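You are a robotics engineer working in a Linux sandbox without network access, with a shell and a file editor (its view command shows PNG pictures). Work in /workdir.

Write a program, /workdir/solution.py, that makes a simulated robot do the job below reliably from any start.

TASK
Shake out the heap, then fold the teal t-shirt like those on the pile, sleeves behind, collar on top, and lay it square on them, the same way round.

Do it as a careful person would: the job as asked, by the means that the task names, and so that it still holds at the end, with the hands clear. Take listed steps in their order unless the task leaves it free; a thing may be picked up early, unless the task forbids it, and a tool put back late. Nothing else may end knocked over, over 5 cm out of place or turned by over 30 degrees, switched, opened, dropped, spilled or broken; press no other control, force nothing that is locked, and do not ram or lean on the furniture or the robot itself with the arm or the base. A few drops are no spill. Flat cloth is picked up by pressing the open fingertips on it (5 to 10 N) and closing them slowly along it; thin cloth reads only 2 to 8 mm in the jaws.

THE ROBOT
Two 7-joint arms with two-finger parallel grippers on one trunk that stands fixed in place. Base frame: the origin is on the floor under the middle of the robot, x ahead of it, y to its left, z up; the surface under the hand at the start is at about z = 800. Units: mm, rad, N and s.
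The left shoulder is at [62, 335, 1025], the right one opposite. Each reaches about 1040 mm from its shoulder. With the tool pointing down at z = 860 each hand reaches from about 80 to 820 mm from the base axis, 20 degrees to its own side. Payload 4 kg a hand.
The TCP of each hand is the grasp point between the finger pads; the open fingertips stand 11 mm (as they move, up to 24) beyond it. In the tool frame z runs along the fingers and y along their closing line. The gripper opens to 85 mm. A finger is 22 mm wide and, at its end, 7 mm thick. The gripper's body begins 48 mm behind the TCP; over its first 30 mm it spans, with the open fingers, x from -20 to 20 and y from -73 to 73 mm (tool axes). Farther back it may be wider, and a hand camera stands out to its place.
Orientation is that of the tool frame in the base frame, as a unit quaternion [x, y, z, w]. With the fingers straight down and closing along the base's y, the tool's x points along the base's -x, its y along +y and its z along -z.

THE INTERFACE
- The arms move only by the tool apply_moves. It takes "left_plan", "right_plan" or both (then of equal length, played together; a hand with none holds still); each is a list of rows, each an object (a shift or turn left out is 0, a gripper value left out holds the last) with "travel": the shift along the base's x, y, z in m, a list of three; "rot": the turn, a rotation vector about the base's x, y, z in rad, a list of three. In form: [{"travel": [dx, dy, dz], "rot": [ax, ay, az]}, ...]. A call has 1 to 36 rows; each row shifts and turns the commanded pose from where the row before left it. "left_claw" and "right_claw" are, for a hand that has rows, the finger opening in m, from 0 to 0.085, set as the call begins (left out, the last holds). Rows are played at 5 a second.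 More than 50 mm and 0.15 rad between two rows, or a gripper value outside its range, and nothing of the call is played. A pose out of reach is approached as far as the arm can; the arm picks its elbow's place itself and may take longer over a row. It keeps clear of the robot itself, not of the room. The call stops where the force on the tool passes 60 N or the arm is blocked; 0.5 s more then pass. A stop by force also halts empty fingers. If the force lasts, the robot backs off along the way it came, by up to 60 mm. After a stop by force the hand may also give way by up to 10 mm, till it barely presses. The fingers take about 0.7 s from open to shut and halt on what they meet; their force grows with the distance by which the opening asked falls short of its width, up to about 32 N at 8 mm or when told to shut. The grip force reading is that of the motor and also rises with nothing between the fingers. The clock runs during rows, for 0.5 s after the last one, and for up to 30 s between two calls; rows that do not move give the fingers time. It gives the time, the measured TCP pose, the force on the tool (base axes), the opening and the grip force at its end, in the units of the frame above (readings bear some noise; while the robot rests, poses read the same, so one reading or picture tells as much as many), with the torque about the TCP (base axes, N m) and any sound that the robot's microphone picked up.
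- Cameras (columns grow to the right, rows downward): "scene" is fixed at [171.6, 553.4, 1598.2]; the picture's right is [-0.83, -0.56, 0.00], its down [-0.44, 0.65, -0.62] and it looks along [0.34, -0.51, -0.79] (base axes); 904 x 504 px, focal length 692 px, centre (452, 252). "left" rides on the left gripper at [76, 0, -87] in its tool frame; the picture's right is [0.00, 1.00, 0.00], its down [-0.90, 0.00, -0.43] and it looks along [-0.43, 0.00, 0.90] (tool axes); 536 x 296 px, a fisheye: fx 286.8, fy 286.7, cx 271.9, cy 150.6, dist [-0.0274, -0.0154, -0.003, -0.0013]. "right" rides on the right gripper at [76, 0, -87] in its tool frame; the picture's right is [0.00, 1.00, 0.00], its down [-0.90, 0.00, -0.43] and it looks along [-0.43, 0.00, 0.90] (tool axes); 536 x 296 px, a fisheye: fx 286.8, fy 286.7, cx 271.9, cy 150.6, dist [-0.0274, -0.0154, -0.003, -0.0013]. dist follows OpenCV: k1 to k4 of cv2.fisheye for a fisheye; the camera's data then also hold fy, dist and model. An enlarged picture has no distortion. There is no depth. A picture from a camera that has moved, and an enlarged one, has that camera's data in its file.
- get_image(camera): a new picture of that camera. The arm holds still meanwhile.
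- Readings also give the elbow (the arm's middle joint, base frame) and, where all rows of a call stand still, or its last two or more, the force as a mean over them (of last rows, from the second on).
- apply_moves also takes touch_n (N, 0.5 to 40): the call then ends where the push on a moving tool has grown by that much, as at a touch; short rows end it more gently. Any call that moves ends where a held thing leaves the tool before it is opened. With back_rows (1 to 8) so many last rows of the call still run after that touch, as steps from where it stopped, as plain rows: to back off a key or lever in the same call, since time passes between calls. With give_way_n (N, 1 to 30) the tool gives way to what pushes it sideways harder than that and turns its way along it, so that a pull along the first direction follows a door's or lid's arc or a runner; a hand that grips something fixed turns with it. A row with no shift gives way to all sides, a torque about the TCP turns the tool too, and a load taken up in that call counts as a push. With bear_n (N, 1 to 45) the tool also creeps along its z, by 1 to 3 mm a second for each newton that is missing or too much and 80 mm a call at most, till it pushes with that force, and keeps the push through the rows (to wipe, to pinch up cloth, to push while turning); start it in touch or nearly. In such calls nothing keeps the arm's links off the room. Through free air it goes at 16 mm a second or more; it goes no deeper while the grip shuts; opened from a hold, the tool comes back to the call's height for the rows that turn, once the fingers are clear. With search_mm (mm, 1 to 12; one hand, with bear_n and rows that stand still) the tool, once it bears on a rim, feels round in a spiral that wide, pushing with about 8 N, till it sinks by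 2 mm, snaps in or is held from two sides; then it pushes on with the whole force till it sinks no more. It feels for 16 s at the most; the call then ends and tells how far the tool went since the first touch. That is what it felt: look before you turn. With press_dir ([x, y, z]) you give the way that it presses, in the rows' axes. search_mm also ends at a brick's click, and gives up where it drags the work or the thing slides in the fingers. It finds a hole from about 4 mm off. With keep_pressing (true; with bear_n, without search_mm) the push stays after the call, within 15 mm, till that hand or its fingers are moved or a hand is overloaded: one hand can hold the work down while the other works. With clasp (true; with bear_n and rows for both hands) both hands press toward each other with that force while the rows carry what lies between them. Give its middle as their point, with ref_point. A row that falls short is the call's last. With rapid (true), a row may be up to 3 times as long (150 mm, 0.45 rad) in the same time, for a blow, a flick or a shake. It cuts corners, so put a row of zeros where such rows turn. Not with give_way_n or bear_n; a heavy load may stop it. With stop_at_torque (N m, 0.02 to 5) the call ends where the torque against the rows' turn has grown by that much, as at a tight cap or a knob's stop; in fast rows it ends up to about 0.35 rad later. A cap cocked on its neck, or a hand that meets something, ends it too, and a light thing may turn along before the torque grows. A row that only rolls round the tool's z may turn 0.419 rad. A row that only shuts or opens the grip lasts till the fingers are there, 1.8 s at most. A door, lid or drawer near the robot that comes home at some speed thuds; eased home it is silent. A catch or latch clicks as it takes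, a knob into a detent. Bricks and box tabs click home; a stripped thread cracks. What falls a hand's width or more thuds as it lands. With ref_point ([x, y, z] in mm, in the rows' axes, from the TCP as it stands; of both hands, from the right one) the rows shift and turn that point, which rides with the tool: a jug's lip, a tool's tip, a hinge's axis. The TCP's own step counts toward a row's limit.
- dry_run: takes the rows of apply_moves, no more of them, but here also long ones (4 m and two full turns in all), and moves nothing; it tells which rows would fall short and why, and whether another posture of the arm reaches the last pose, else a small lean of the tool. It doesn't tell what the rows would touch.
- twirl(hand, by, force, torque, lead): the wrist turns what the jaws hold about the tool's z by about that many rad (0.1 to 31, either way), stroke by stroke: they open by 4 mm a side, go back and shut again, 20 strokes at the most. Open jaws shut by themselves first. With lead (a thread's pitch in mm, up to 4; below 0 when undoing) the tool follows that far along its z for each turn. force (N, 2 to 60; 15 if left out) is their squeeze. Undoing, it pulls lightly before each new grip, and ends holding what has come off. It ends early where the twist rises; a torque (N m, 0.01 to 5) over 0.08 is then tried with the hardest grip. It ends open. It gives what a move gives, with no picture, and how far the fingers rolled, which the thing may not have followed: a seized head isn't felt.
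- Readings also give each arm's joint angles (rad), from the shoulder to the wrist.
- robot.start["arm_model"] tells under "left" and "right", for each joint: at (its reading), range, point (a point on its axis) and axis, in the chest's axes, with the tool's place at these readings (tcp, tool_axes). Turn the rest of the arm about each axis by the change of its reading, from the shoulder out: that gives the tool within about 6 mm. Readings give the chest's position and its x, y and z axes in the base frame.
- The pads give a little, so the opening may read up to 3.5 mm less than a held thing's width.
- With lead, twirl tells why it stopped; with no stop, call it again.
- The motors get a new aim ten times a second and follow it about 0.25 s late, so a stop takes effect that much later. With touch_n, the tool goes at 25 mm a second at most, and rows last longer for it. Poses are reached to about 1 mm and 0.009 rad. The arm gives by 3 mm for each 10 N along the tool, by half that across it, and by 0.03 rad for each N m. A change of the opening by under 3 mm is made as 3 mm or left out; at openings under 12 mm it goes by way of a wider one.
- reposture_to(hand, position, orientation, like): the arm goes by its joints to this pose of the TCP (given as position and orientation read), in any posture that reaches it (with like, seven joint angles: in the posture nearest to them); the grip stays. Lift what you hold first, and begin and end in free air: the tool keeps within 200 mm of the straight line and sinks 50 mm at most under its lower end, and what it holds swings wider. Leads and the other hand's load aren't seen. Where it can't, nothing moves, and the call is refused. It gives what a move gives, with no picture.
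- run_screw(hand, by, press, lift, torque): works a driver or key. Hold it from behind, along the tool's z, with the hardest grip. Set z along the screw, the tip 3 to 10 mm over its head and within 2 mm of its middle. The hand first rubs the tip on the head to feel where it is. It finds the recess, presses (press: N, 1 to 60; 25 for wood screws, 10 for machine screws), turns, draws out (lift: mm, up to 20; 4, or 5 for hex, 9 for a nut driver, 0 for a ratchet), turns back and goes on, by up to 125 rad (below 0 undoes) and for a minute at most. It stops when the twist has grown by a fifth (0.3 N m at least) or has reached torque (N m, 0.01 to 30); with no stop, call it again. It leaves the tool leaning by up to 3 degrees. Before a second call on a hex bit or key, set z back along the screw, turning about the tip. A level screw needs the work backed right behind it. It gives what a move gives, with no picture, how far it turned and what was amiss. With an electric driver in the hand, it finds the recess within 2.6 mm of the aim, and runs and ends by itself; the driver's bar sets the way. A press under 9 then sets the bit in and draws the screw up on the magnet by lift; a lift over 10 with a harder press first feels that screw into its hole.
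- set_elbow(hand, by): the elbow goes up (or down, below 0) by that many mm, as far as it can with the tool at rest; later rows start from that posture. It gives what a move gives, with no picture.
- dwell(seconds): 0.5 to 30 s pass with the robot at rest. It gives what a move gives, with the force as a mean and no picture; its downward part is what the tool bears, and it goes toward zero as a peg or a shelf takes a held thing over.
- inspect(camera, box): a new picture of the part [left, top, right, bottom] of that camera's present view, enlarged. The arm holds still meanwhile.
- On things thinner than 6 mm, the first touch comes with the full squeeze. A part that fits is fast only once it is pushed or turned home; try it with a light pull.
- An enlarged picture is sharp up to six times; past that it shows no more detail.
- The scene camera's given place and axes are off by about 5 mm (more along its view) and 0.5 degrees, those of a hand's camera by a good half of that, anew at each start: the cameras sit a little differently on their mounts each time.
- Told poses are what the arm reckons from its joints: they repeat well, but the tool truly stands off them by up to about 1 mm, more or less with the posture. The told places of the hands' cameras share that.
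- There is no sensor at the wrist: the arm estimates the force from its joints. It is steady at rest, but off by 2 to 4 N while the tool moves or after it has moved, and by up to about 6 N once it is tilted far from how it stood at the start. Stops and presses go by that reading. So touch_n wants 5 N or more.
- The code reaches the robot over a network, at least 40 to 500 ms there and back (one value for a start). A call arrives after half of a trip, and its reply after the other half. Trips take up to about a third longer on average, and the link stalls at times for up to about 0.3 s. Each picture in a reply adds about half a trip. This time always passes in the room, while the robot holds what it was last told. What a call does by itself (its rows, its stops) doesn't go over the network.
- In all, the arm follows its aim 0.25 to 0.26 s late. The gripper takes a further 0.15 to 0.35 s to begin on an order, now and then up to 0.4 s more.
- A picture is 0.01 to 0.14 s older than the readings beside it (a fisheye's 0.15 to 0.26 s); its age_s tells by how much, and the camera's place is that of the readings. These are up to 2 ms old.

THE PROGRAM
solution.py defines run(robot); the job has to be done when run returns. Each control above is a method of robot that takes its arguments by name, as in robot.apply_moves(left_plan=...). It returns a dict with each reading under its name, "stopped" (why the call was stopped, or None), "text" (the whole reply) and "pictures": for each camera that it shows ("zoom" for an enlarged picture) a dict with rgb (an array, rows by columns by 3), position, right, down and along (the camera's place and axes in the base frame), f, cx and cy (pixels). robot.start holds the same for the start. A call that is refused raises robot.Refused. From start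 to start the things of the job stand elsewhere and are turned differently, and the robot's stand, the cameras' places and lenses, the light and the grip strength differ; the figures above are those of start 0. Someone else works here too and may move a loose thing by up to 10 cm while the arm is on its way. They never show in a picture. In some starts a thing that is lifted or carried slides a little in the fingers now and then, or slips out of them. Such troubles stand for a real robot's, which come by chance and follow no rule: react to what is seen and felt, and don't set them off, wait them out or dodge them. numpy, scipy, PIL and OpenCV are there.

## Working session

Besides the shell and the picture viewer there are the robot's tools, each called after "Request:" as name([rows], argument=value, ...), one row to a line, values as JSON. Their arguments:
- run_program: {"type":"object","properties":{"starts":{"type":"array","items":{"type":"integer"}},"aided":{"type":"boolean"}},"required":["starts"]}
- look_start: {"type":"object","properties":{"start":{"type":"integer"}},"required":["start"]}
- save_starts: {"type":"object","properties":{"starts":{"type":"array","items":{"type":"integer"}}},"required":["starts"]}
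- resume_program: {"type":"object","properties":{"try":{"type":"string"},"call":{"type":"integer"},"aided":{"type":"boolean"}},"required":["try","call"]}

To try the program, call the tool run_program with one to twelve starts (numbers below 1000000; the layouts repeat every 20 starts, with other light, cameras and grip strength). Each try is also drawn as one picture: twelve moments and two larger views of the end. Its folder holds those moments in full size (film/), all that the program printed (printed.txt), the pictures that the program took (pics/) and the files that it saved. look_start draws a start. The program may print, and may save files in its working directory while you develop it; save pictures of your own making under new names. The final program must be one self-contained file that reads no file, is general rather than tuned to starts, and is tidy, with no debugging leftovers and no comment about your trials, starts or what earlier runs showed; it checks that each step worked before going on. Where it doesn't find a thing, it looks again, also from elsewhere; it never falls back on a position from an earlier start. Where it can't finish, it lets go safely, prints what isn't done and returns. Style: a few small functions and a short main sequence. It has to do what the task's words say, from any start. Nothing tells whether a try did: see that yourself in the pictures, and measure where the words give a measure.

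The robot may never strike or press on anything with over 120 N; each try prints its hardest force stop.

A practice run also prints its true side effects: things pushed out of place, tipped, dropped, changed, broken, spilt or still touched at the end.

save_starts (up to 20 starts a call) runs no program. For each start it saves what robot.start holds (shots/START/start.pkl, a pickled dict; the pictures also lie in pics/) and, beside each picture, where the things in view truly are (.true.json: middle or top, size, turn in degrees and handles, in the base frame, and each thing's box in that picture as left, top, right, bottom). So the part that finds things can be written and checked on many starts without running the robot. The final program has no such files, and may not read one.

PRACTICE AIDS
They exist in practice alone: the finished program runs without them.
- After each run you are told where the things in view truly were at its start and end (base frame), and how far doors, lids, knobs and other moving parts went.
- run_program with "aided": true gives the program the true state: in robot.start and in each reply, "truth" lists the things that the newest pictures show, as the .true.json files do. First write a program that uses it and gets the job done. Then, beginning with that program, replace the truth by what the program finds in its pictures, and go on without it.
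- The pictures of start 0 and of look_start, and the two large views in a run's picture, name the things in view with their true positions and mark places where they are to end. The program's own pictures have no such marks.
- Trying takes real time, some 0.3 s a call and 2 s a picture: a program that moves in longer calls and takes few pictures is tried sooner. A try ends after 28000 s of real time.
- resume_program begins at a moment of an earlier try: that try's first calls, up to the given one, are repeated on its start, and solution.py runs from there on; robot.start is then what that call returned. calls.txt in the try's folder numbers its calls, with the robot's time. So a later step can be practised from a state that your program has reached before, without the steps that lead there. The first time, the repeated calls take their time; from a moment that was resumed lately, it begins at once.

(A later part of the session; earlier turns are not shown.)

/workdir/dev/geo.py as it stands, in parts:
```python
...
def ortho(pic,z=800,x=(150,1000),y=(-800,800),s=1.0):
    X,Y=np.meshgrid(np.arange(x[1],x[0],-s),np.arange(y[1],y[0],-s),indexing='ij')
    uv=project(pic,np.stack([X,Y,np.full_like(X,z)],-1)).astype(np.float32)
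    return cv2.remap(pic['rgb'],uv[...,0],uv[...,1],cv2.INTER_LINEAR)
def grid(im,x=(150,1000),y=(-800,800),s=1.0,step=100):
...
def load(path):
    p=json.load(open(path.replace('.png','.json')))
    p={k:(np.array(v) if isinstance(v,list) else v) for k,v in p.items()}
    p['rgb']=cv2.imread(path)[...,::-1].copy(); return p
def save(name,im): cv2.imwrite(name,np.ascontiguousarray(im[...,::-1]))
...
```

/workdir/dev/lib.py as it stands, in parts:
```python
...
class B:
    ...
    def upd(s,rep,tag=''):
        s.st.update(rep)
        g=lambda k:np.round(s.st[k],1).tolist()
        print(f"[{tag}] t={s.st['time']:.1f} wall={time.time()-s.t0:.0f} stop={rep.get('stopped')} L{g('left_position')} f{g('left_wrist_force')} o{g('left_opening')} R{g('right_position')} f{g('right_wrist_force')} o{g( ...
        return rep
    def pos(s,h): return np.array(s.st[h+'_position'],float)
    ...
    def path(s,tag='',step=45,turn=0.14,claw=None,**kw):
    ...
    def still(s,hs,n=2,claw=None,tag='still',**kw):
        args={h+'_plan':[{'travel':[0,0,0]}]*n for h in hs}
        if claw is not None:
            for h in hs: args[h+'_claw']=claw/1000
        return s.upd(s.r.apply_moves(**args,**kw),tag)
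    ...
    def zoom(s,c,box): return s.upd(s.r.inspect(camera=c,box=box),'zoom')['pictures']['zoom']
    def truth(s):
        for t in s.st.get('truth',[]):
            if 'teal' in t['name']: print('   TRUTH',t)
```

```bash
cd /workdir; cat > dev/lib2.py <<'E'
FLAT=Rot.from_quat([1,0,0,0])
SH={'left':np.array([62,335.]),'right':np.array([62,-335.])}
SG={'left':1,'right':-1}
def aim(az,tilt,spin=0):
    return Rot.from_euler('ZYZ',[az,-tilt,spin],degrees=True)*FLAT
def azim(h,p):
    d=np.array(p[:2])-SH[h]; return np.degrees(np.arctan2(d[1],d[0]))
def nat(h,p,mint=0,reach=690):
    r=np.linalg.norm(np.array(p[:2])-SH[h])
    for t in range(mint,100,2):
        a=np.radians(t)
        if np.hypot(r-310*np.sin(a),p[2]+310*np.cos(a)-1025)<reach and (p[2]-800)/8<t+25: break
    return aim(azim(h,p),t)
def W(h,p,mint=0): return (np.array(p,float),nat(h,p,mint))
def project(pic, P):
    d=np.asarray(P,float)-np.asarray(pic['position'])
    x,y,z=d@np.asarray(pic['right']),d@np.asarray(pic['down']),d@np.asarray(pic['along'])
    z=np.where(z>1,z,1e-3)
    return np.stack([pic['cx']+pic['f']*x/z,pic['cy']+pic['f']*y/z],-1)
GX,GY=np.meshgrid(np.arange(960,200,-2.),np.arange(640,-200,-2.),indexing='ij')
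def top(pic,z=805):
    uv=project(pic,np.stack([GX,GY,np.full_like(GX,z)],-1)).astype(np.float32)
    return cv2.remap(pic['rgb'],uv[...,0],uv[...,1],cv2.INTER_LINEAR)
def teal(im):
    h=cv2.cvtColor(cv2.GaussianBlur(im,(3,3),0),cv2.COLOR_RGB2HSV)
    m=((h[...,0]>68)&(h[...,0]<102)&(h[...,1]>70)&(h[...,2]>20)).astype(np.uint8)
    m=cv2.morphologyEx(m,cv2.MORPH_OPEN,np.ones((3,3),np.uint8))
    n,l,s,_=cv2.connectedComponentsWithStats(m)
    return l==1+np.argmax(s[1:,4])
def home(b):
    for h,p,like in (('right',[400,-150,1200],[0.5,0.1,0,1.3,0,1.3,0]),('left',[368,250,1339],[0.25,-0.1,0,1.1,0,1.7,0])):
        b.upd(b.r.reposture_to(hand=h,position=p,orientation=aim(azim(h,p) if h=='right' else 0,25).as_quat().tolist(),like=like),'repost')
        print(b.st[h+'_joint angles'])
def pinch(b,pts,op=45,force=7):
    b.path(**{h:[(np.r_[p,890],nat(h,[*p,825])),(np.r_[p,832],None)] for h,p in pts.items()},claw=op,tag='above')
    b.still(list(pts),4,bear_n=force,tag='press')
    b.still(list(pts),1,bear_n=force,claw=0,tag='close')
def shake(b,hs,amp=110,n=2):
    rows=[{'travel':[0,0,-amp/1000]},{'travel':[0,0,0]},{'travel':[0,0,amp/1000]},{'travel':[0,0,0]}]*n
    b.upd(b.r.apply_moves(**{h+'_plan':rows for h in hs},rapid=True),'shake')
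def farthest(pic,frm,inset=22):
    m=teal(top(pic)); P=np.c_[GX[m],GY[m]]
    tip=P[np.argmax(np.linalg.norm(P-frm,axis=1))]
    near=P[np.linalg.norm(P-tip,axis=1)<50].mean(0); d=(near-tip)/np.linalg.norm(near-tip)
    print('tip',tip,'dist',np.linalg.norm(tip-frm))
    return tip+d*inset
E
cat > dev/e2.py <<'E'
def run(robot):
    b=B(robot)
    home(b)
    pic=b.zoom('left',[68,0,468,296]); print(pic['f'],pic['rgb'].shape,pic['along'])
    try:
        z=b.zoom('left',[118,-100,418,200]); print(z['f'],z['rgb'].shape,z['along'])
    except robot.Refused as e: print('refused',e)
    m=teal(top(pic,850)); c=np.array([GX[m].mean(),GY[m].mean()]); print('heap',c)
    b.path(left=[W('left',[*c,960]),W('left',[*c,865])],claw=60)
    b.still(['left'],1,claw=0)
    b.path(left=[W('left',[450,130,1300])],right=[([420,-330,1100],aim(80,90))],step=100,turn=0.3,rapid=True)
    b.zoom('right',[68,0,468,296]); b.truth()
    shake(b,['left'])
    b.zoom('right',[68,0,468,296]); b.truth()
    b.path(left=[W('left',[450,80,1150]),W('left',[450,480,860])],right=[([380,-200,1200],aim(40,30))]*2)
    pic=b.zoom('right',[68,0,468,296]); b.truth()
    p=farthest(pic,b.pos('left')[:2])
    b.path(left=[W('left',[450,480,1000])],right=[W('right',[*p,950])],claw={'left':85,'right':45})
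    pinch(b,{'right':p})
    b.path(right=[W('right',[450,150,1200]),W('right',[450,200,1500])],left=[([380,560,1100],aim(-50,50)),([400,600,1150],aim(-70,80))],step=100,turn=0.3,rapid=True)
    shake(b,['right'])
    b.zoom('left',[0,0,536,296]); b.truth()
    b.path(right=[W('right',[450,420,1420]),W('right',[480,-50,920])],left=[([380,560,1150],aim(-40,50)),([368,400,1300],aim(0,25))])
    pic=b.zoom('left',[68,0,468,296]); b.truth()
    p=farthest(pic,b.pos('right')[:2])
    L=np.linalg.norm(p-b.pos('right')[:2])
    pinch(b,{'left':p})
    b.path(left=[W('left',[400,200+L/2-30,1300])],right=[W('right',[400,200-L/2+30,1300])])
    b.pic('scene')
    for i in range(4):
        b.path(left=[(b.pos('left')+[0,12,0],None)],right=[(b.pos('right')+[0,-12,0],None)],tag='stretch')
        if b.st['right_wrist_force'][1]-b.st['left_wrist_force'][1]>8: break
    b.truth()
    shake(b,['left','right'])
    b.pic('scene'); b.truth()
    L=b.pos('left')[1]-b.pos('right')[1]-10
    yl=min(560,L-40)
    b.path(left=[W('left',[330,yl,1200]),W('left',[700,yl,860])],right=[W('right',[330,yl-L,1200]),W('right',[700,yl-L,860])])
    b.still(['left','right'],1,claw=60)
    b.path(left=[W('left',[600,yl,1000]),([368,250,1339],aim(0,25))],right=[W('right',[600,yl-L,1000]),([400,-200,1200],aim(25,25))],step=100,turn=0.3,rapid=True)
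    b.zoom('left',[68,0,468,296]); b.truth()
    b.zoom('left',[168,0,368,200])
E
cat dev/lib.py dev/lib2.py dev/e2.py > solution.py
```

```text
(no output)
```

Request:
run_program(starts=[2,3,17], aided=true)

```text
start 2: the program ran to its end; ended at 85 s after 37 calls; force stops 0; side effects: none; picture: runs/003_start2/film.png
truly, at the start (base frame, mm): teal t-shirt middle [490.0, 159.0, 832.0], its own corners (two of the hem, then the upper outer ends) [[411.0, 155.0, 801.0], [483.0, 163.0, 801.0], [539.0, 61.0, 801.0], [435.0, 236.0, 801.0]], the middle of its top edge [574.0, 137.0, 805.0], 21% lying open; folded red t-shirt middle [468.0, -242.0, 837.0], turned -93.0 degrees; folded blue t-shirt middle [469.0, -249.0, 816.0], turned -94.0 degrees; shirt board middle [468.0, -245.0, 803.0], turned -94.0 degrees
truly, at the end (base frame, mm): teal t-shirt middle [622.0, 159.0, 807.0], its own corners (two of the hem, then the upper outer ends) [[606.0, 231.0, 802.0], [705.0, 368.0, 802.0], [390.0, 236.0, 809.0], [723.0, -70.0, 812.0]], the middle of its top edge [526.0, 18.0, 802.0], 71% lying open; folded red t-shirt middle [468.0, -242.0, 837.0], turned -93.0 degrees; folded blue t-shirt middle [469.0, -249.0, 816.0], turned -94.0 degrees; shirt board middle [468.0, -245.0, 803.0], turned -94.0 degrees
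-0.6, 1.5, 0.8] o4.1 R[400.3, 44.4, 1300.0] f[-0.1, -0.1, -0.7] o3.7 pics=[]
[stretch] t=70.4 wall=463 stop=None L[400.1, 368.3, 1296.8] f[0.6, 0.5, 1.0] o4.1 R[399.9, 32.2, 1300.6] f[0.0, 1.1, -1.5] o3.7 pics=[]
[stretch] t=71.2 wall=470 stop=None L[399.7, 380.1, 1296.2] f[-0.8, 0.0, 1.1] o4.1 R[400.4, 20.7, 1299.6] f[1.0, 1.7, -0.3] o3.7 pics=[]
[stretch] t=72.0 wall=477 stop=None L[399.4, 392.2, 1296.1] f[-1.1, 0.1, 0.8] o4.1 R[400.1, 8.0, 1300.3] f[0.9, 2.1, -2.2] o3.7 pics=[]
   TRUTH {'name': 'teal t-shirt', 'centre': [419.0, 215.0, 1179.0], 'corners': [[392.0, 413.0, 1253.0], [392.0, -6.0, 1279.0], [441.0, 24.0, 1284.0], [436.0, 423.0, 1261.0]], 'top_z': 1305.0, 'own_corners': [[464.0, 279.0, 1136.0], [427.0, 430.0, 1263.0], [403.0, 297.0, 954.0], [402.0, -2.0, 1269.0]], 'lies_open': 0.18, 'neck': [440.0, 81.0, 1078.0]}
[shake] t=75.0 wall=502 stop=None L[399.3, 392.3, 1296.0] f[0.4, 1.5, 0.1] o4.1 R[400.3, 7.6, 1299.5] f[0.9, 1.9, -2.3] o3.7 pics=[]
[pic] t=75.0 wall=505 stop=None L[399.3, 392.3, 1296.0] f[0.4, 1.5, 0.1] o4.1 R[400.3, 7.6, 1299.5] f[0.9, 1.9, -2.3] o3.7 pics=['scene']
   TRUTH {'name': 'teal t-shirt', 'centre': [420.0, 215.0, 1178.0], 'corners': [[393.0, 413.0, 1253.0], [392.0, -6.0, 1279.0], [436.0, 19.0, 1281.0], [438.0, 421.0, 1258.0]], 'top_z': 1305.0, 'own_corners': [[453.0, 279.0, 1134.0], [429.0, 428.0, 1261.0], [405.0, 296.0, 953.0], [403.0, -2.0, 1268.0]], 'lies_open': 0.17, 'neck': [441.0, 81.0, 1077.0]}
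[] t=79.6 wall=543 stop=None L[700.0, 335.2, 862.0] f[-0.9, 0.2, -0.9] o4.1 R[700.3, -39.5, 862.5] f[1.0, 1.8, -0.3] o3.7 pics=[]
[still] t=82.2 wall=554 stop=None L[700.0, 335.2, 862.1] f[-0.9, 0.6, -0.8] o60.5 R[700.2, -39.9, 861.5] f[0.7, 1.6, -0.1] o60.9 pics=[]
[] t=84.8 wall=558 stop=None L[367.6, 250.1, 1338.0] f[-0.2, 1.9, 1.4] o60.5 R[399.5, -200.6, 1199.0] f[-2.0, 1.7, -1.6] o60.9 pics=[]
[zoom] t=84.8 wall=560 stop=None L[367.6, 250.1, 1338.0] f[-0.2, 1.9, 1.4] o60.5 R[399.5, -200.6, 1199.0] f[-2.0, 1.7, -1.6] o60.9 pics=['zoom']
   TRUTH {'name': 'teal t-shirt', 'centre': [622.0, 159.0, 807.0], 'corners': [[389.0, 247.0, 809.0], [471.0, 35.0, 802.0], [741.0, -66.0, 813.0], [705.0, 385.0, 811.0]], 'top_z': 835.0, 'own_corners': [[606.0, 231.0, 802.0], [705.0, 368.0, 802.0], [390.0, 236.0, 809.0], [723.0, -70.0, 812.0]], 'lies_open': 0.71, 'neck': [526.0, 18.0, 802.0]}
[zoom] t=84.8 wall=561 stop=None L[367.6, 250.1, 1338.0] f[-0.2, 1.9, 1.4] o60.5 R[399.5, -200.6, 1199.0] f[-2.0, 1.7, -1.6] o60.9 pics=['zoom']

start 3: the program ran to its end; ended at 85 s after 37 calls; force stops 0; side effects: none; picture: runs/003_start3/film.png
truly, at the start (base frame, mm): teal t-shirt middle [484.0, 141.0, 832.0], its own corners (two of the hem, then the upper outer ends) [[563.0, 145.0, 801.0], [491.0, 137.0, 801.0], [435.0, 239.0, 801.0], [539.0, 64.0, 801.0]], the middle of its top edge [400.0, 163.0, 805.0], 20% lying open; folded red t-shirt middle [458.0, -216.0, 837.0], turned -93.0 degrees; folded blue t-shirt middle [459.0, -223.0, 816.0], turned -94.0 degrees; shirt board middle [458.0, -218.0, 803.0], turned -93.0 degrees
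truly, at the end (base frame, mm): teal t-shirt middle [632.0, 138.0, 808.0], its own corners (two of the hem, then the upper outer ends) [[576.0, 266.0, 801.0], [682.0, 359.0, 802.0], [426.0, 167.0, 801.0], [664.0, -70.0, 803.0]], the middle of its top edge [589.0, -36.0, 802.0], 59% lying open; folded red t-shirt middle [458.0, -216.0, 837.0], turned -93.0 degrees; folded blue t-shirt middle [459.0, -223.0, 816.0], turned -94.0 degrees; shirt board middle [458.0, -218.0, 803.0], turned -93.0 degrees
.3, -1.5, -1.1] o4.0 R[400.4, 48.1, 1299.3] f[0.2, 0.9, -2.4] o4.8 pics=[]
[stretch] t=69.8 wall=445 stop=None L[398.4, 363.7, 1296.6] f[1.4, -1.8, -1.3] o4.0 R[400.4, 35.2, 1299.0] f[-0.5, 1.6, -3.2] o4.8 pics=[]
[stretch] t=70.7 wall=453 stop=None L[398.3, 375.9, 1296.3] f[-0.1, -2.2, -1.3] o4.0 R[400.1, 23.9, 1299.2] f[0.6, 3.8, -3.3] o4.8 pics=[]
[stretch] t=71.5 wall=462 stop=None L[398.5, 387.5, 1296.0] f[0.6, -2.0, -0.8] o4.0 R[399.9, 11.9, 1299.7] f[1.6, 4.8, -1.8] o4.8 pics=[]
   TRUTH {'name': 'teal t-shirt', 'centre': [395.0, 197.0, 1204.0], 'corners': [[346.0, 0.0, 1219.0], [412.0, 4.0, 1225.0], [424.0, 413.0, 1231.0], [400.0, 424.0, 1249.0]], 'top_z': 1306.0, 'own_corners': [[423.0, 321.0, 1126.0], [415.0, 421.0, 1233.0], [387.0, 213.0, 991.0], [412.0, 4.0, 1225.0]], 'lies_open': 0.19, 'neck': [360.0, 26.0, 1171.0]}
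[shake] t=74.5 wall=491 stop=None L[398.7, 387.8, 1295.6] f[-0.3, -2.8, -0.8] o4.0 R[399.9, 11.9, 1299.7] f[2.0, 1.7, -1.6] o4.8 pics=[]
[pic] t=74.5 wall=494 stop=None L[398.7, 387.8, 1295.6] f[-0.3, -2.8, -0.8] o4.0 R[399.9, 11.9, 1299.7] f[2.0, 1.7, -1.6] o4.8 pics=['scene']
   TRUTH {'name': 'teal t-shirt', 'centre': [396.0, 197.0, 1204.0], 'corners': [[348.0, -1.0, 1219.0], [412.0, 3.0, 1225.0], [424.0, 413.0, 1230.0], [401.0, 424.0, 1249.0]], 'top_z': 1307.0, 'own_corners': [[438.0, 319.0, 1127.0], [416.0, 421.0, 1233.0], [386.0, 213.0, 991.0], [412.0, 3.0, 1225.0]], 'lies_open': 0.19, 'neck': [361.0, 25.0, 1170.0]}
[] t=79.1 wall=534 stop=None L[699.4, 326.7, 861.7] f[1.1, -2.5, 0.3] o4.0 R[699.6, -40.0, 861.2] f[0.0, 2.8, 0.2] o4.4 pics=[]
[still] t=81.7 wall=550 stop=None L[699.6, 327.1, 861.2] f[0.8, -0.5, 0.4] o60.0 R[699.5, -40.6, 861.1] f[0.5, 1.7, 0.3] o60.4 pics=[]
[] t=84.7 wall=554 stop=None L[367.5, 249.6, 1338.9] f[0.8, 0.4, -0.9] o60.0 R[401.1, -199.3, 1199.1] f[0.2, 2.4, 0.9] o60.4 pics=[]
[zoom] t=84.7 wall=555 stop=None L[367.5, 249.6, 1338.9] f[0.8, 0.4, -0.9] o60.0 R[401.1, -199.3, 1199.1] f[0.2, 2.4, 0.9] o60.4 pics=['zoom']
   TRUTH {'name': 'teal t-shirt', 'centre': [632.0, 138.0, 808.0], 'corners': [[423.0, 179.0, 810.0], [534.0, -25.0, 805.0], [718.0, -57.0, 836.0], [739.0, 334.0, 818.0]], 'top_z': 845.0, 'own_corners': [[576.0, 266.0, 801.0], [682.0, 359.0, 802.0], [426.0, 167.0, 801.0], [664.0, -70.0, 803.0]], 'lies_open': 0.59, 'neck': [589.0, -36.0, 802.0]}
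[zoom] t=84.7 wall=557 stop=None L[367.5, 249.6, 1338.9] f[0.8, 0.4, -0.9] o60.0 R[401.1, -199.3, 1199.1] f[0.2, 2.4, 0.9] o60.4 pics=['zoom']

start 17: the program ran to its end; ended at 81 s after 37 calls; force stops 0; side effects: none; picture: runs/003_start17/film.png
truly, at the start (base frame, mm): teal t-shirt middle [484.0, 141.0, 832.0], its own corners (two of the hem, then the upper outer ends) [[563.0, 145.0, 801.0], [491.0, 137.0, 801.0], [435.0, 239.0, 801.0], [539.0, 64.0, 801.0]], the middle of its top edge [400.0, 163.0, 805.0], 20% lying open; folded red t-shirt middle [460.0, -321.0, 837.0], turned -90.0 degrees
truly, at the end (base frame, mm): teal t-shirt middle [643.0, 154.0, 807.0], its own corners (two of the hem, then the upper outer ends) [[582.0, 264.0, 810.0], [698.0, 360.0, 802.0], [433.0, 187.0, 802.0], [670.0, -54.0, 808.0]], the middle of its top edge [591.0, -17.0, 802.0], 59% lying open; folded red t-shirt middle [460.0, -321.0, 837.0], turned -90.0 degrees; folded blue t-shirt middle [462.0, -326.0, 816.0], turned -91.0 degrees; shirt board middle [460.0, -324.0, 803.0], turned -91.0 degrees
5, 1.7, -0.2] o6.1 R[401.3, 45.1, 1299.2] f[0.3, -0.5, 1.0] o6.4 pics=[]
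[stretch] t=65.5 wall=419 stop=None L[400.3, 366.0, 1297.9] f[-0.5, 0.6, -1.1] o6.1 R[401.1, 33.1, 1299.5] f[-1.8, 1.5, 2.2] o6.4 pics=[]
[stretch] t=67.0 wall=429 stop=None L[400.0, 378.8, 1297.9] f[0.3, 0.8, -0.8] o6.1 R[400.3, 21.9, 1299.4] f[-0.8, 1.9, 0.8] o6.4 pics=[]
[stretch] t=67.8 wall=436 stop=None L[400.1, 390.9, 1297.5] f[1.0, -0.3, -1.2] o6.1 R[400.5, 10.1, 1299.3] f[-0.3, 2.5, 0.5] o6.4 pics=[]
   TRUTH {'name': 'teal t-shirt', 'centre': [408.0, 211.0, 1209.0], 'corners': [[356.0, 401.0, 1248.0], [358.0, 13.0, 1210.0], [426.0, 18.0, 1211.0], [460.0, 405.0, 1290.0]], 'top_z': 1311.0, 'own_corners': [[443.0, 325.0, 1122.0], [409.0, 406.0, 1264.0], [398.0, 243.0, 1009.0], [420.0, 13.0, 1225.0]], 'lies_open': 0.2, 'neck': [377.0, 43.0, 1166.0]}
[shake] t=70.7 wall=464 stop=None L[400.0, 390.6, 1297.9] f[0.8, 0.9, -1.2] o6.1 R[400.4, 9.2, 1299.8] f[-0.8, 1.0, 1.3] o6.4 pics=[]
[pic] t=70.7 wall=467 stop=None L[400.0, 390.6, 1297.9] f[0.8, 0.9, -1.2] o6.1 R[400.4, 9.2, 1299.8] f[-0.8, 1.0, 1.3] o6.4 pics=['scene']
   TRUTH {'name': 'teal t-shirt', 'centre': [408.0, 211.0, 1210.0], 'corners': [[356.0, 401.0, 1248.0], [357.0, 13.0, 1210.0], [425.0, 18.0, 1210.0], [460.0, 406.0, 1289.0]], 'top_z': 1311.0, 'own_corners': [[446.0, 324.0, 1122.0], [409.0, 406.0, 1264.0], [400.0, 242.0, 1009.0], [419.0, 13.0, 1224.0]], 'lies_open': 0.2, 'neck': [377.0, 42.0, 1166.0]}
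[] t=75.1 wall=509 stop=None L[698.6, 331.5, 860.2] f[0.6, -0.1, 0.3] o6.1 R[699.6, -39.1, 860.5] f[0.3, 0.4, -0.9] o6.4 pics=[]
[still] t=77.5 wall=524 stop=None L[698.7, 331.7, 860.3] f[0.6, 0.6, 0.5] o60.0 R[699.8, -39.5, 859.4] f[1.1, -0.4, 0.9] o60.5 pics=[]
[] t=80.4 wall=528 stop=None L[368.2, 250.4, 1339.4] f[1.2, 2.3, -0.6] o59.5 R[400.6, -199.3, 1200.3] f[-0.9, -0.1, 1.0] o60.5 pics=[]
[zoom] t=80.4 wall=530 stop=None L[368.2, 250.4, 1339.4] f[1.2, 2.3, -0.6] o59.5 R[400.6, -199.3, 1200.3] f[-0.9, -0.1, 1.0] o60.5 pics=['zoom']
   TRUTH {'name': 'teal t-shirt', 'centre': [643.0, 154.0, 807.0], 'corners': [[540.0, -1.0, 804.0], [729.0, -60.0, 811.0], [760.0, 350.0, 810.0], [432.0, 201.0, 809.0]], 'top_z': 835.0, 'own_corners': [[582.0, 264.0, 810.0], [698.0, 360.0, 802.0], [433.0, 187.0, 802.0], [670.0, -54.0, 808.0]], 'lies_open': 0.59, 'neck': [591.0, -17.0, 802.0]}
[zoom] t=80.4 wall=531 stop=None L[368.2, 250.4, 1339.4] f[1.2, 2.3, -0.6] o59.5 R[400.6, -199.3, 1200.3] f[-0.9, -0.1, 1.0] o60.5 pics=['zoom']
```

```bash
cd /workdir; cat > dev/sheet.py <<'E'
import sys,glob,cv2,numpy as np,os
def sheet(files,out,cols=5,sz=360,rot=True):
    ims=[]
    for f in files:
        m=cv2.imread(f) if isinstance(f,str) else f
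        s=sz/max(m.shape[:2]); m=cv2.resize(m,None,fx=s,fy=s,interpolation=cv2.INTER_AREA)
        c=np.zeros((sz,sz,3),np.uint8); c[:m.shape[0],:m.shape[1]]=m[:sz,:sz]
        if isinstance(f,str): cv2.putText(c,f.split('/')[1].split('start')[-1]+':'+os.path.basename(f)[:-4],(3,14),0,0.45,(255,255,255),1)
        ims.append(c)
    while len(ims)%cols: ims.append(np.zeros((sz,sz,3),np.uint8))
    cv2.imwrite(out,np.vstack([np.hstack(ims[i:i+cols]) for i in range(0,len(ims),cols)]))
if __name__=='__main__':
    fs=[f for g in sys.argv[3:] for f in sorted(glob.glob(g))]
    sheet(fs,'pics/v.png',int(sys.argv[1]),int(sys.argv[2]))
E
python3 dev/sheet.py 5 360 'runs/003_start2/pics/*zoom.png' 'runs/003_start3/pics/*zoom.png'; grep -v TRUTH runs/003_start2/printed.txt | cut -c1-175 | head -42
```

```text
[repost] t=7.7 wall=8 stop=None L[436.1, 324.6, 1120.9] f[-0.2, -0.2, 0.2] o85.3 R[399.8, -150.3, 1199.9] f[-0.8, -0.4, -0.9] o85.3 pics=[]
[0.34, -0.134, -0.11, 1.58, -0.037, 1.262, 0.052]
[repost] t=17.9 wall=19 stop=None L[368.3, 249.9, 1338.9] f[0.4, 2.2, 0.6] o85.3 R[399.9, -150.3, 1199.8] f[-1.3, 0.1, -1.3] o85.3 pics=[]
[0.166, -0.148, -0.176, 1.11, 0.122, 1.765, -0.295]
[zoom] t=17.9 wall=21 stop=None L[368.3, 249.9, 1338.9] f[0.4, 2.2, 0.6] o85.3 R[399.9, -150.3, 1199.8] f[-1.3, 0.1, -1.3] o85.3 pics=['zoom']
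263.6 (536, 536, 3) [-0.0097  0.0046 -0.9999]
refused -100 is not a number from 0 to 296
heap [484.83960529 159.85148018]
[] t=21.4 wall=28 stop=None L[484.8, 159.5, 864.1] f[-0.5, 0.7, 1.7] o60.5 R[399.9, -150.3, 1199.8] f[-1.0, -0.4, -1.8] o85.3 pics=[]
[still] t=23.6 wall=51 stop=None L[484.8, 160.1, 865.5] f[-0.6, 0.6, 1.3] o7.5 R[399.9, -150.3, 1199.8] f[-1.3, -0.3, -1.8] o85.3 pics=[]
[] t=27.1 wall=88 stop=None L[450.5, 130.4, 1298.4] f[-0.4, 1.5, -1.3] o7.5 R[420.6, -329.8, 1100.6] f[-2.4, 0.5, -0.5] o85.3 pics=[]
[zoom] t=27.1 wall=91 stop=None L[450.5, 130.4, 1298.4] f[-0.4, 1.5, -1.3] o7.5 R[420.6, -329.8, 1100.6] f[-2.4, 0.5, -0.5] o85.3 pics=['zoom']
[shake] t=30.9 wall=121 stop=None L[450.0, 130.1, 1299.6] f[-0.8, 0.8, -0.3] o7.1 R[420.6, -329.8, 1100.6] f[-2.2, 0.1, 0.1] o85.3 pics=[]
[zoom] t=30.9 wall=125 stop=None L[450.0, 130.1, 1299.6] f[-0.8, 0.8, -0.3] o7.1 R[420.6, -329.8, 1100.6] f[-2.2, 0.1, 0.1] o85.3 pics=['zoom']
[] t=36.5 wall=191 stop=None L[449.9, 479.7, 859.7] f[-0.4, -0.4, 1.1] o6.8 R[379.6, -200.5, 1199.2] f[1.3, 1.1, -1.5] o85.3 pics=[]
[zoom] t=36.5 wall=195 stop=None L[449.9, 479.7, 859.7] f[-0.4, -0.4, 1.1] o6.8 R[379.6, -200.5, 1199.2] f[1.3, 1.1, -1.5] o85.3 pics=['zoom']
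tip [398. 254.] dist 231.59037112971686
[] t=39.7 wall=215 stop=None L[449.9, 479.8, 1000.4] f[-1.3, 0.4, 0.2] o85.3 R[401.4, 276.7, 949.7] f[1.2, 0.2, -0.1] o45.2 pics=[]
[above] t=41.3 wall=219 stop=None L[449.8, 480.2, 1000.1] f[0.5, 0.8, -0.7] o85.3 R[401.5, 274.8, 831.2] f[0.6, 0.5, -2.5] o45.2 pics=[]
[press] t=42.7 wall=231 stop=None L[449.7, 480.1, 1000.2] f[0.6, 0.8, -0.8] o85.3 R[402.3, 276.5, 824.2] f[-0.2, -1.2, 6.4] o45.6 pics=[]
[close] t=45.1 wall=253 stop=None L[449.7, 480.1, 1000.2] f[0.4, 0.9, -0.8] o85.3 R[401.6, 278.9, 826.8] f[-0.8, 0.7, 7.5] o3.7 pics=[]
[] t=48.6 wall=282 stop=stopped in row 9 (left hand): the arm was blocked; the commanded pose is now the measured one L[383.9, 575.5, 1136.5] f[-0.5, -0.3, 1.4] o85.3 R[447.7,
[shake] t=52.9 wall=310 stop=None L[384.3, 575.7, 1136.2] f[0.4, -1.0, 1.0] o85.3 R[451.4, 179.7, 1372.6] f[-1.6, 0.8, -1.5] o3.7 pics=[]
[zoom] t=52.9 wall=313 stop=None L[384.3, 575.7, 1136.2] f[0.4, -1.0, 1.0] o85.3 R[451.4, 179.7, 1372.6] f[-1.6, 0.8, -1.5] o3.7 pics=['zoom']
[] t=58.9 wall=357 stop=None L[367.9, 401.8, 1299.1] f[0.0, 1.5, 0.2] o85.3 R[479.2, -50.5, 921.1] f[0.7, -0.1, -1.3] o3.7 pics=[]
[zoom] t=58.9 wall=360 stop=None L[367.9, 401.8, 1299.1] f[0.0, 1.5, 0.2] o85.3 R[479.2, -50.5, 921.1] f[0.7, -0.1, -1.3] o3.7 pics=['zoom']
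tip [512. 316.] dist 367.9647945116489
[above] t=62.0 wall=382 stop=None L[503.2, 296.4, 832.5] f[-0.1, 0.2, 0.9] o45.2 R[479.4, -50.4, 921.2] f[1.0, 0.5, -1.3] o3.7 pics=[]
[press] t=63.5 wall=394 stop=None L[503.4, 296.3, 828.3] f[-1.1, 0.5, 5.2] o45.6 R[479.3, -50.5, 921.2] f[0.9, 0.4, -1.3] o3.7 pics=[]
[close] t=65.8 wall=419 stop=None L[503.6, 294.8, 830.4] f[-1.1, -1.4, 6.3] o4.4 R[479.2, -50.5, 921.2] f[1.1, 0.9, -1.2] o3.7 pics=[]
[] t=68.7 wall=445 stop=None L[399.2, 344.6, 1296.3] f[-1.1, 2.5, 0.4] o4.1 R[400.9, 56.3, 1299.8] f[-0.5, 0.5, -2.9] o3.7 pics=[]
[pic] t=68.7 wall=448 stop=None L[399.2, 344.6, 1296.3] f[-1.1, 2.5, 0.4] o4.1 R[400.9, 56.3, 1299.8] f[-0.5, 0.5, -2.9] o3.7 pics=['scene']
[stretch] t=69.6 wall=455 stop=None L[399.5, 355.6, 1296.2] f[-0.6, 1.5, 0.8] o4.1 R[400.3, 44.4, 1300.0] f[-0.1, -0.1, -0.7] o3.7 pics=[]
[stretch] t=70.4 wall=463 stop=None L[400.1, 368.3, 1296.8] f[0.6, 0.5, 1.0] o4.1 R[399.9, 32.2, 1300.6] f[0.0, 1.1, -1.5] o3.7 pics=[]
[stretch] t=71.2 wall=470 stop=None L[399.7, 380.1, 1296.2] f[-0.8, 0.0, 1.1] o4.1 R[400.4, 20.7, 1299.6] f[1.0, 1.7, -0.3] o3.7 pics=[]
[stretch] t=72.0 wall=477 stop=None L[399.4, 392.2, 1296.1] f[-1.1, 0.1, 0.8] o4.1 R[400.1, 8.0, 1300.3] f[0.9, 2.1, -2.2] o3.7 pics=[]
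[shake] t=75.0 wall=502 stop=None L[399.3, 392.3, 1296.0] f[0.4, 1.5, 0.1] o4.1 R[400.3, 7.6, 1299.5] f[0.9, 1.9, -2.3] o3.7 pics=[]
[pic] t=75.0 wall=505 stop=None L[399.3, 392.3, 1296.0] f[0.4, 1.5, 0.1] o4.1 R[400.3, 7.6, 1299.5] f[0.9, 1.9, -2.3] o3.7 pics=['scene']
[] t=79.6 wall=543 stop=None L[700.0, 335.2, 862.0] f[-0.9, 0.2, -0.9] o4.1 R[700.3, -39.5, 862.5] f[1.0, 1.8, -0.3] o3.7 pics=[]
[still] t=82.2 wall=554 stop=None L[700.0, 335.2, 862.1] f[-0.9, 0.6, -0.8] o60.5 R[700.2, -39.9, 861.5] f[0.7, 1.6, -0.1] o60.9 pics=[]
[] t=84.8 wall=558 stop=None L[367.6, 250.1, 1338.0] f[-0.2, 1.9, 1.4] o60.5 R[399.5, -200.6, 1199.0] f[-2.0, 1.7, -1.6] o60.9 pics=[]
[zoom] t=84.8 wall=560 stop=None L[367.6, 250.1, 1338.0] f[-0.2, 1.9, 1.4] o60.5 R[399.5, -200.6, 1199.0] f[-2.0, 1.7, -1.6] o60.9 pics=['zoom']
```

View /workdir/pics/v.png

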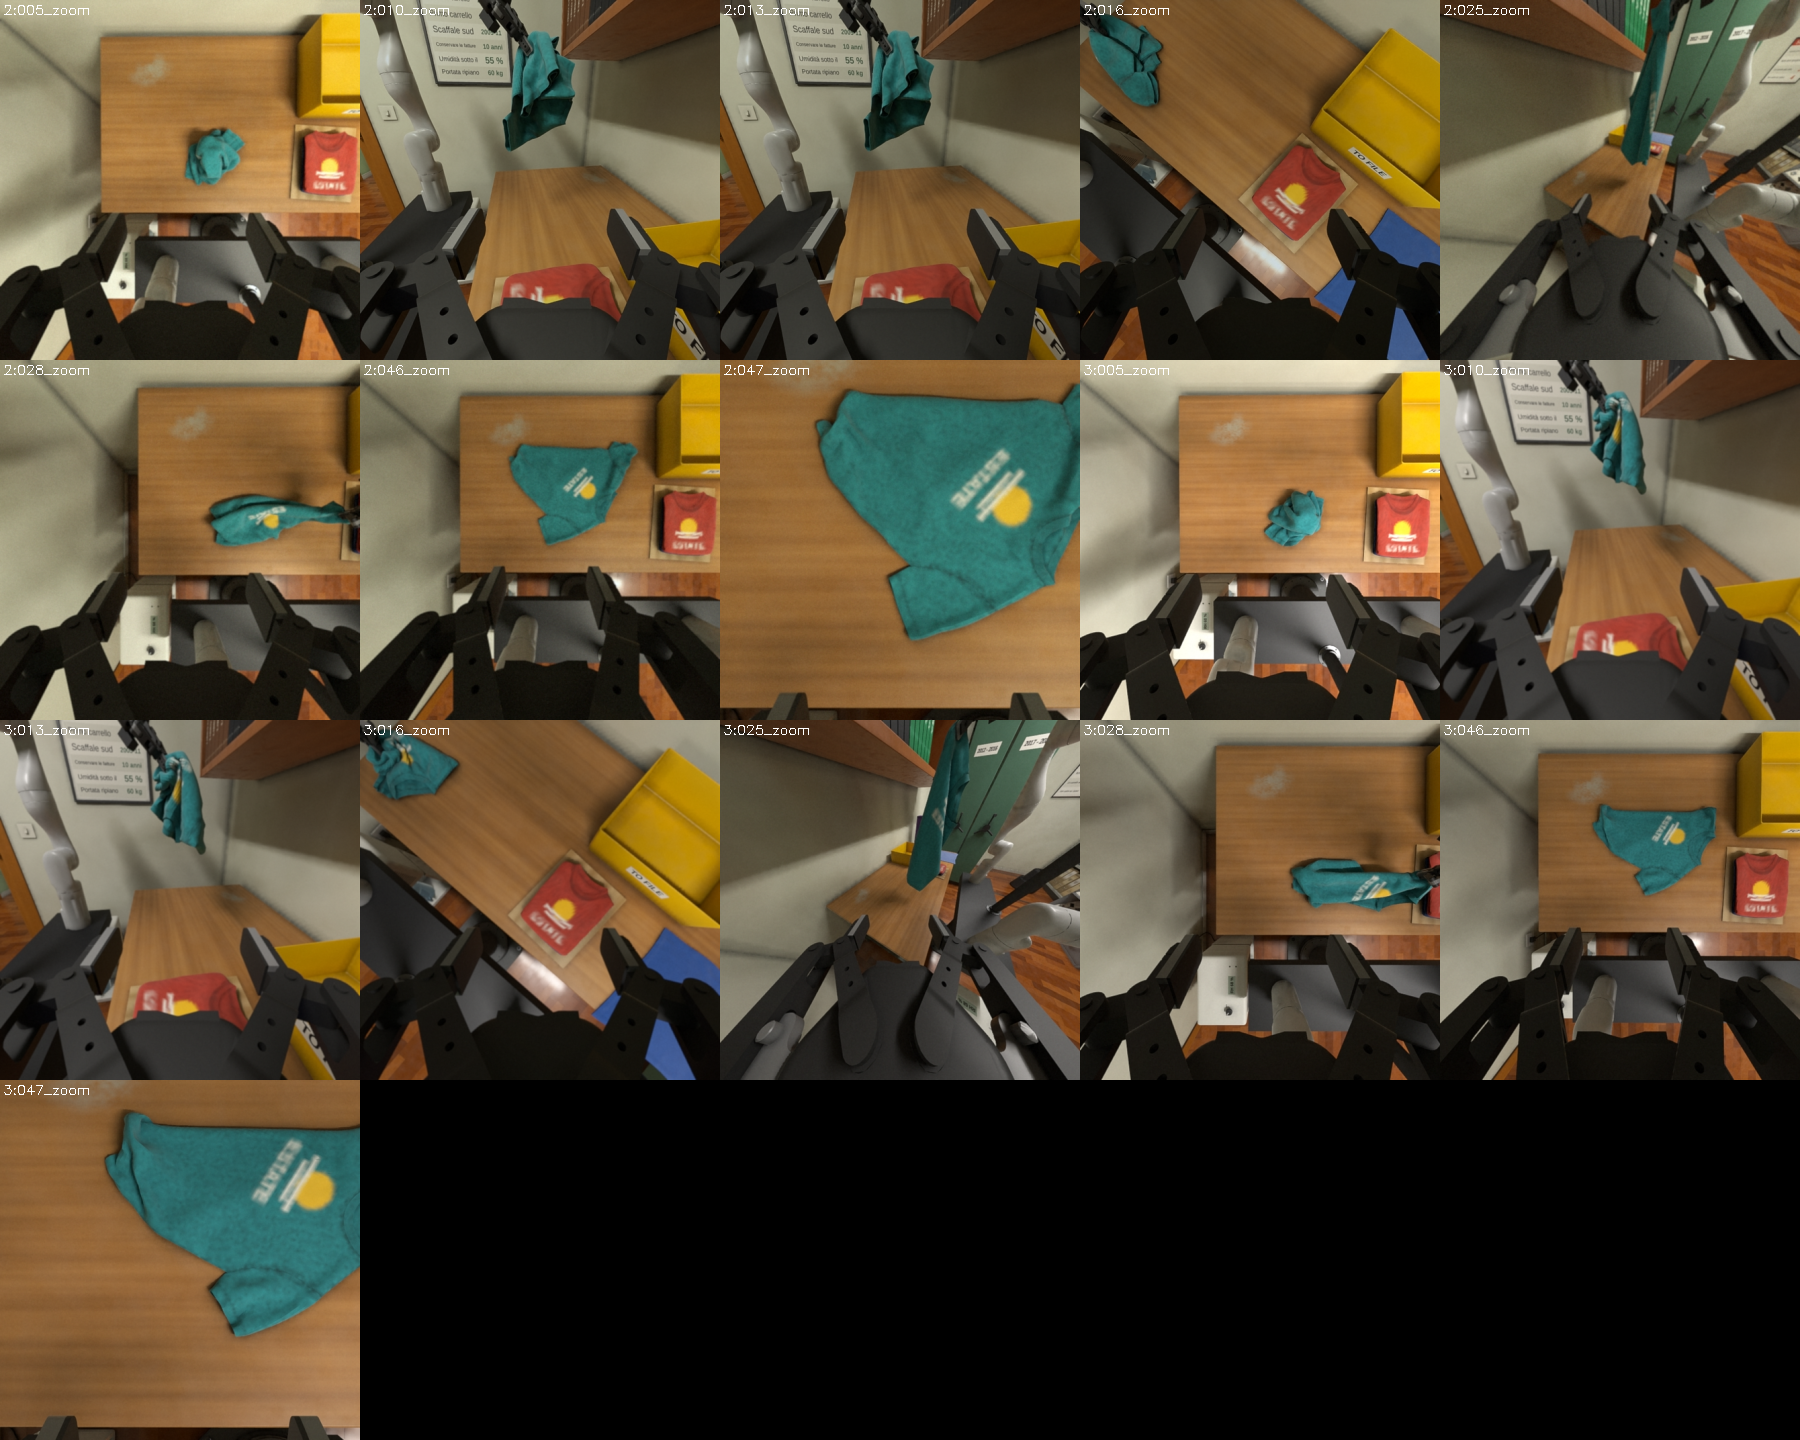

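```bash
cd /workdir; grep -c blocked runs/003_start*/printed.txt; python3 - <<'E'
import sys; sys.path.insert(0,'dev')
from geo import *
import glob
ims=[]
for f in ('runs/003_start2/pics/046_zoom.png','runs/003_start2/pics/047_zoom.png'):
    p=load(f)
    ims.append(grid(ortho(p,z=805,x=(350,780),y=(-110,430),s=0.6),x=(350,780),y=(-110,430),s=0.6,step=50))
save('pics/v.png',np.hstack(ims))
E
```

```text
runs/003_start17/printed.txt:1
runs/003_start2/printed.txt:1
runs/003_start3/printed.txt:1
```

View /workdir/pics/v.png

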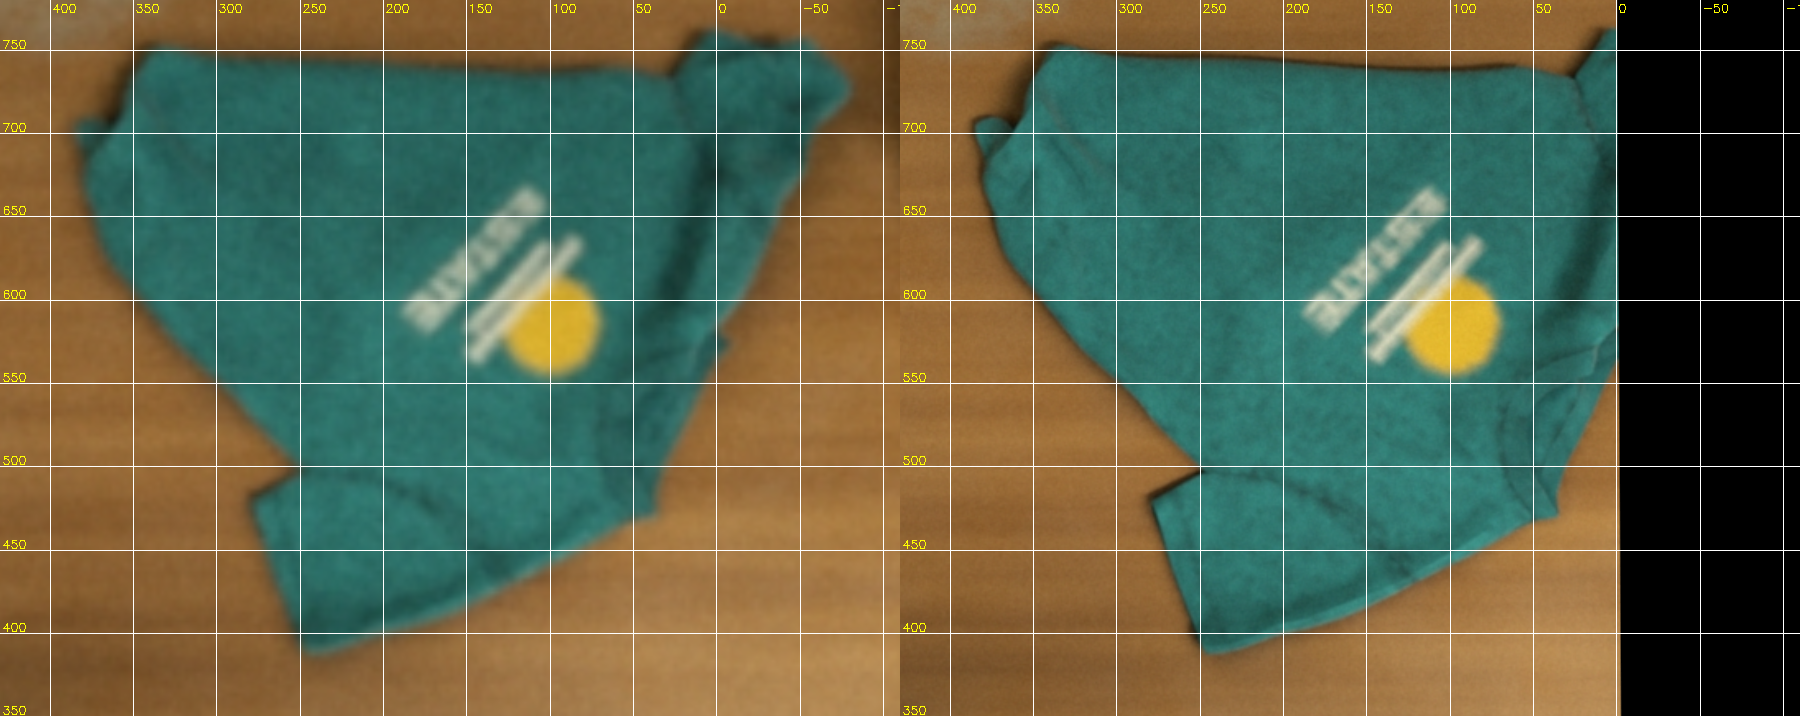

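```bash
cd /workdir; cat > dev/vis.py <<'E'
import numpy as np, cv2
from scipy import ndimage, optimize

# ---------------------------------------------------------------- seeing
TABLE = 800.0
PX = 2.0
GRID = np.stack(np.meshgrid(np.arange(180, 960, PX), np.arange(-560, 660, PX), indexing="ij"), -1)
HALF = np.array([(0, 55), (-35, 140), (-105, 245), (-188, 195), (-165, 148), (-400, 148)], float)
OUTLINE = np.vstack([[(-18, 0)], HALF, HALF[::-1] * (1, -1)])
CHEST = np.array([-100.0, 0.0])


def unit(v):
    return np.asarray(v, float) / (np.linalg.norm(v) + 1e-9)


def heading(deg):
    return np.array([np.cos(np.radians(deg)), np.sin(np.radians(deg))])


def bearing(v):
    return float(np.degrees(np.arctan2(v[1], v[0])))


def wrap(deg, period=360):
    return (deg + period / 2) % period - period / 2


def turned(points, deg):
    c, s = heading(deg)
    return np.asarray(points, float) @ np.array([[c, s], [-s, c]])


def top_view(pic, z):
    d = np.dstack([GRID, np.full(GRID.shape[:2], z)]) - pic["position"]
    depth = np.maximum(d @ pic["along"], 1.0)
    u = pic["cx"] + pic["f"] * (d @ pic["right"]) / depth
    v = pic["cy"] + pic["f"] * (d @ pic["down"]) / depth
    return cv2.remap(pic["rgb"], u.astype(np.float32) - 0.5, v.astype(np.float32) - 0.5, cv2.INTER_LINEAR)


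def biggest(mask):
    labels, n = ndimage.label(mask)
    return labels == 1 + np.argmax(np.bincount(labels.ravel())[1:]) if n else mask


def disc(mm):
    n = int(mm / PX) | 1
    return cv2.getStructuringElement(cv2.MORPH_ELLIPSE, (n, n))


def shirt_mask(view):
    hue, sat, val = np.moveaxis(cv2.cvtColor(view, cv2.COLOR_RGB2HSV).astype(int), -1, 0)
    teal = (hue > 62) & (hue < 103) & (sat > 60) & (val > 18)
    teal = cv2.morphologyEx(teal.astype(np.uint8), cv2.MORPH_OPEN, disc(6))
    body = ndimage.binary_fill_holes(biggest(cv2.morphologyEx(teal, cv2.MORPH_CLOSE, disc(10)) > 0))
    return body, body & (teal == 0) & (hue > 15) & (hue < 40) & (sat > 120)


def rim(mask):
    contour = max(cv2.findContours(mask.astype(np.uint8), cv2.RETR_EXTERNAL, cv2.CHAIN_APPROX_NONE)[0], key=len)
    return GRID[contour[:, 0, 1], contour[:, 0, 0]]


def clip(polygon, side):
    """The part of a polygon where side (a value for each corner) is not negative."""
    out = []
    for i in range(len(polygon)):
        if (side[i - 1] < 0) != (side[i] < 0):
            out.append(polygon[i - 1] + (polygon[i] - polygon[i - 1]) * side[i - 1] / (side[i - 1] - side[i]))
        if side[i] >= 0:
            out.append(polygon[i])
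    return np.array(out).reshape(-1, 2)


def paint(polygons, shape, origin, px):
    canvas = np.zeros(shape, np.uint8)
    for polygon in polygons:
        if len(polygon) > 2:
            cv2.fillPoly(canvas, [np.round((polygon - origin)[:, ::-1] / px * 16).astype(np.int32)], 1, shift=4)
    return canvas


def layers(pose):
    """Outline of a shirt at (x, y, turn), with what lies beyond a crease (normal, offset) folded over."""
    outline = turned(OUTLINE - CHEST, pose[2]) + pose[:2]
    if len(pose) == 3:
        return [outline]
    normal = heading(pose[3])
    beyond = (outline - pose[:2]) @ normal - pose[4]
    flap = clip(outline, beyond)
    return [clip(outline, -beyond), flap - 2 * np.outer((flap - pose[:2]) @ normal - pose[4], normal)]


def fit_shirt(mask):
    points = GRID[mask]
    px, n = 5.0, 180
    origin = points.mean(0) - px * n / 2
    edge = rim(mask)
    seen = paint([edge], (n, n), origin, px)

    def overlap(pose):
        model = paint(layers(np.asarray(pose)), (n, n), origin, px)
        return np.count_nonzero(model & seen) / np.count_nonzero(model | seen)

    def polish(pose):
        steps = np.diag([15, 15, 6, 6, 15][:len(pose)])
        best = optimize.minimize(lambda p: -overlap(p), pose, method="Nelder-Mead",
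                                 options=dict(initial_simplex=np.vstack([pose, pose + steps]), xatol=0.5, fatol=1e-3))
        return -best.fun, best.x

    middle = GRID[mask].mean(0)
    flat = [np.r_[middle + 80 * heading(a), a] for a in range(0, 360, 10)]
    flat = max((polish(p) for p in sorted(flat, key=overlap)[-4:]), key=lambda f: f[0])
    hull = cv2.approxPolyDP(cv2.convexHull(edge.astype(np.float32)), 14, True)[:, 0].astype(float)
    sides = sorted(zip(hull, np.roll(hull, 1, 0)), key=lambda s: -np.linalg.norm(s[0] - s[1]))[:3]
    guesses = []
    for a, b in sides:
        normal = unit(turned(b - a, 90))
        normal *= np.sign((a - middle) @ normal)
        both = paint([edge, edge - 2 * np.outer((edge - a) @ normal, normal)], (n, n), origin, px).astype(np.float32)
        for angle in range(0, 360, 10):
            outline = turned(OUTLINE - CHEST, angle)
            low = outline.min(0)
            stamp = paint([outline], tuple((np.ptp(outline, axis=0) / px + 2).astype(int)), low, px)
            match = cv2.matchTemplate(both, stamp.astype(np.float32), cv2.TM_CCORR)
            chest = origin + px * np.array(np.unravel_index(np.argmax(match), match.shape)) - low
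            if (a - chest) @ normal > 0:
                guesses.append(np.r_[chest, angle, bearing(normal), (a - chest) @ normal])
    creased = sorted((polish(p) for p in sorted(guesses, key=overlap)[-8:]), key=lambda f: -f[0])
    return flat, creased
E
cat > dev/t1.py <<'E'
import sys,time,glob; sys.path.insert(0,'dev')
from geo import load,save
from vis import *
def draw(view,polys,col):
    for p in polys:
        if len(p)>2: cv2.polylines(view,[np.round((p-GRID[0,0])[:,::-1]/PX).astype(np.int32)],True,col,1,cv2.LINE_AA)
ims=[]
for f in sorted(glob.glob('runs/003_start*/pics/046_zoom.png')):
    v=top_view(load(f),805); m,sun=shirt_mask(v); t=time.time(); flat,cr=fit_shirt(m)
    print(f,time.time()-t,sun.sum(),np.round(flat[0],3),[(round(c[0],3),int(c[1][2])) for c in cr])
    draw(v,layers(cr[0][1]),(255,0,255)); ims.append(v[::-1,::-1][:, 60:420])
save('pics/v.png',np.hstack(ims))
E
python3 dev/t1.py
```

```text
runs/003_start17/pics/046_zoom.png 0.365201473236084 522 0.614 [(np.float64(0.877), 242), (np.float64(0.84), 251), (np.float64(0.826), 147), (np.float64(0.798), 118), (np.float64(0.791), 116), (np.float64(0.789), 147), (np.float64(0.786), 148), (np.float64(0.782), 262)]
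runs/003_start2/pics/046_zoom.png 0.38814377784729004 521 0.792 [(np.float64(0.918), 231), (np.float64(0.905), 233), (np.float64(0.9), 233), (np.float64(0.777), 103), (np.float64(0.775), 96), (np.float64(0.775), 100), (np.float64(0.767), 287), (np.float64(0.752), 38)]
runs/003_start3/pics/046_zoom.png 0.37412357330322266 496 0.681 [(np.float64(0.927), 242), (np.float64(0.886), 249), (np.float64(0.857), 249), (np.float64(0.84), 151), (np.float64(0.83), 117), (np.float64(0.827), 119), (np.float64(0.812), 178), (np.float64(0.802), 132)]
```

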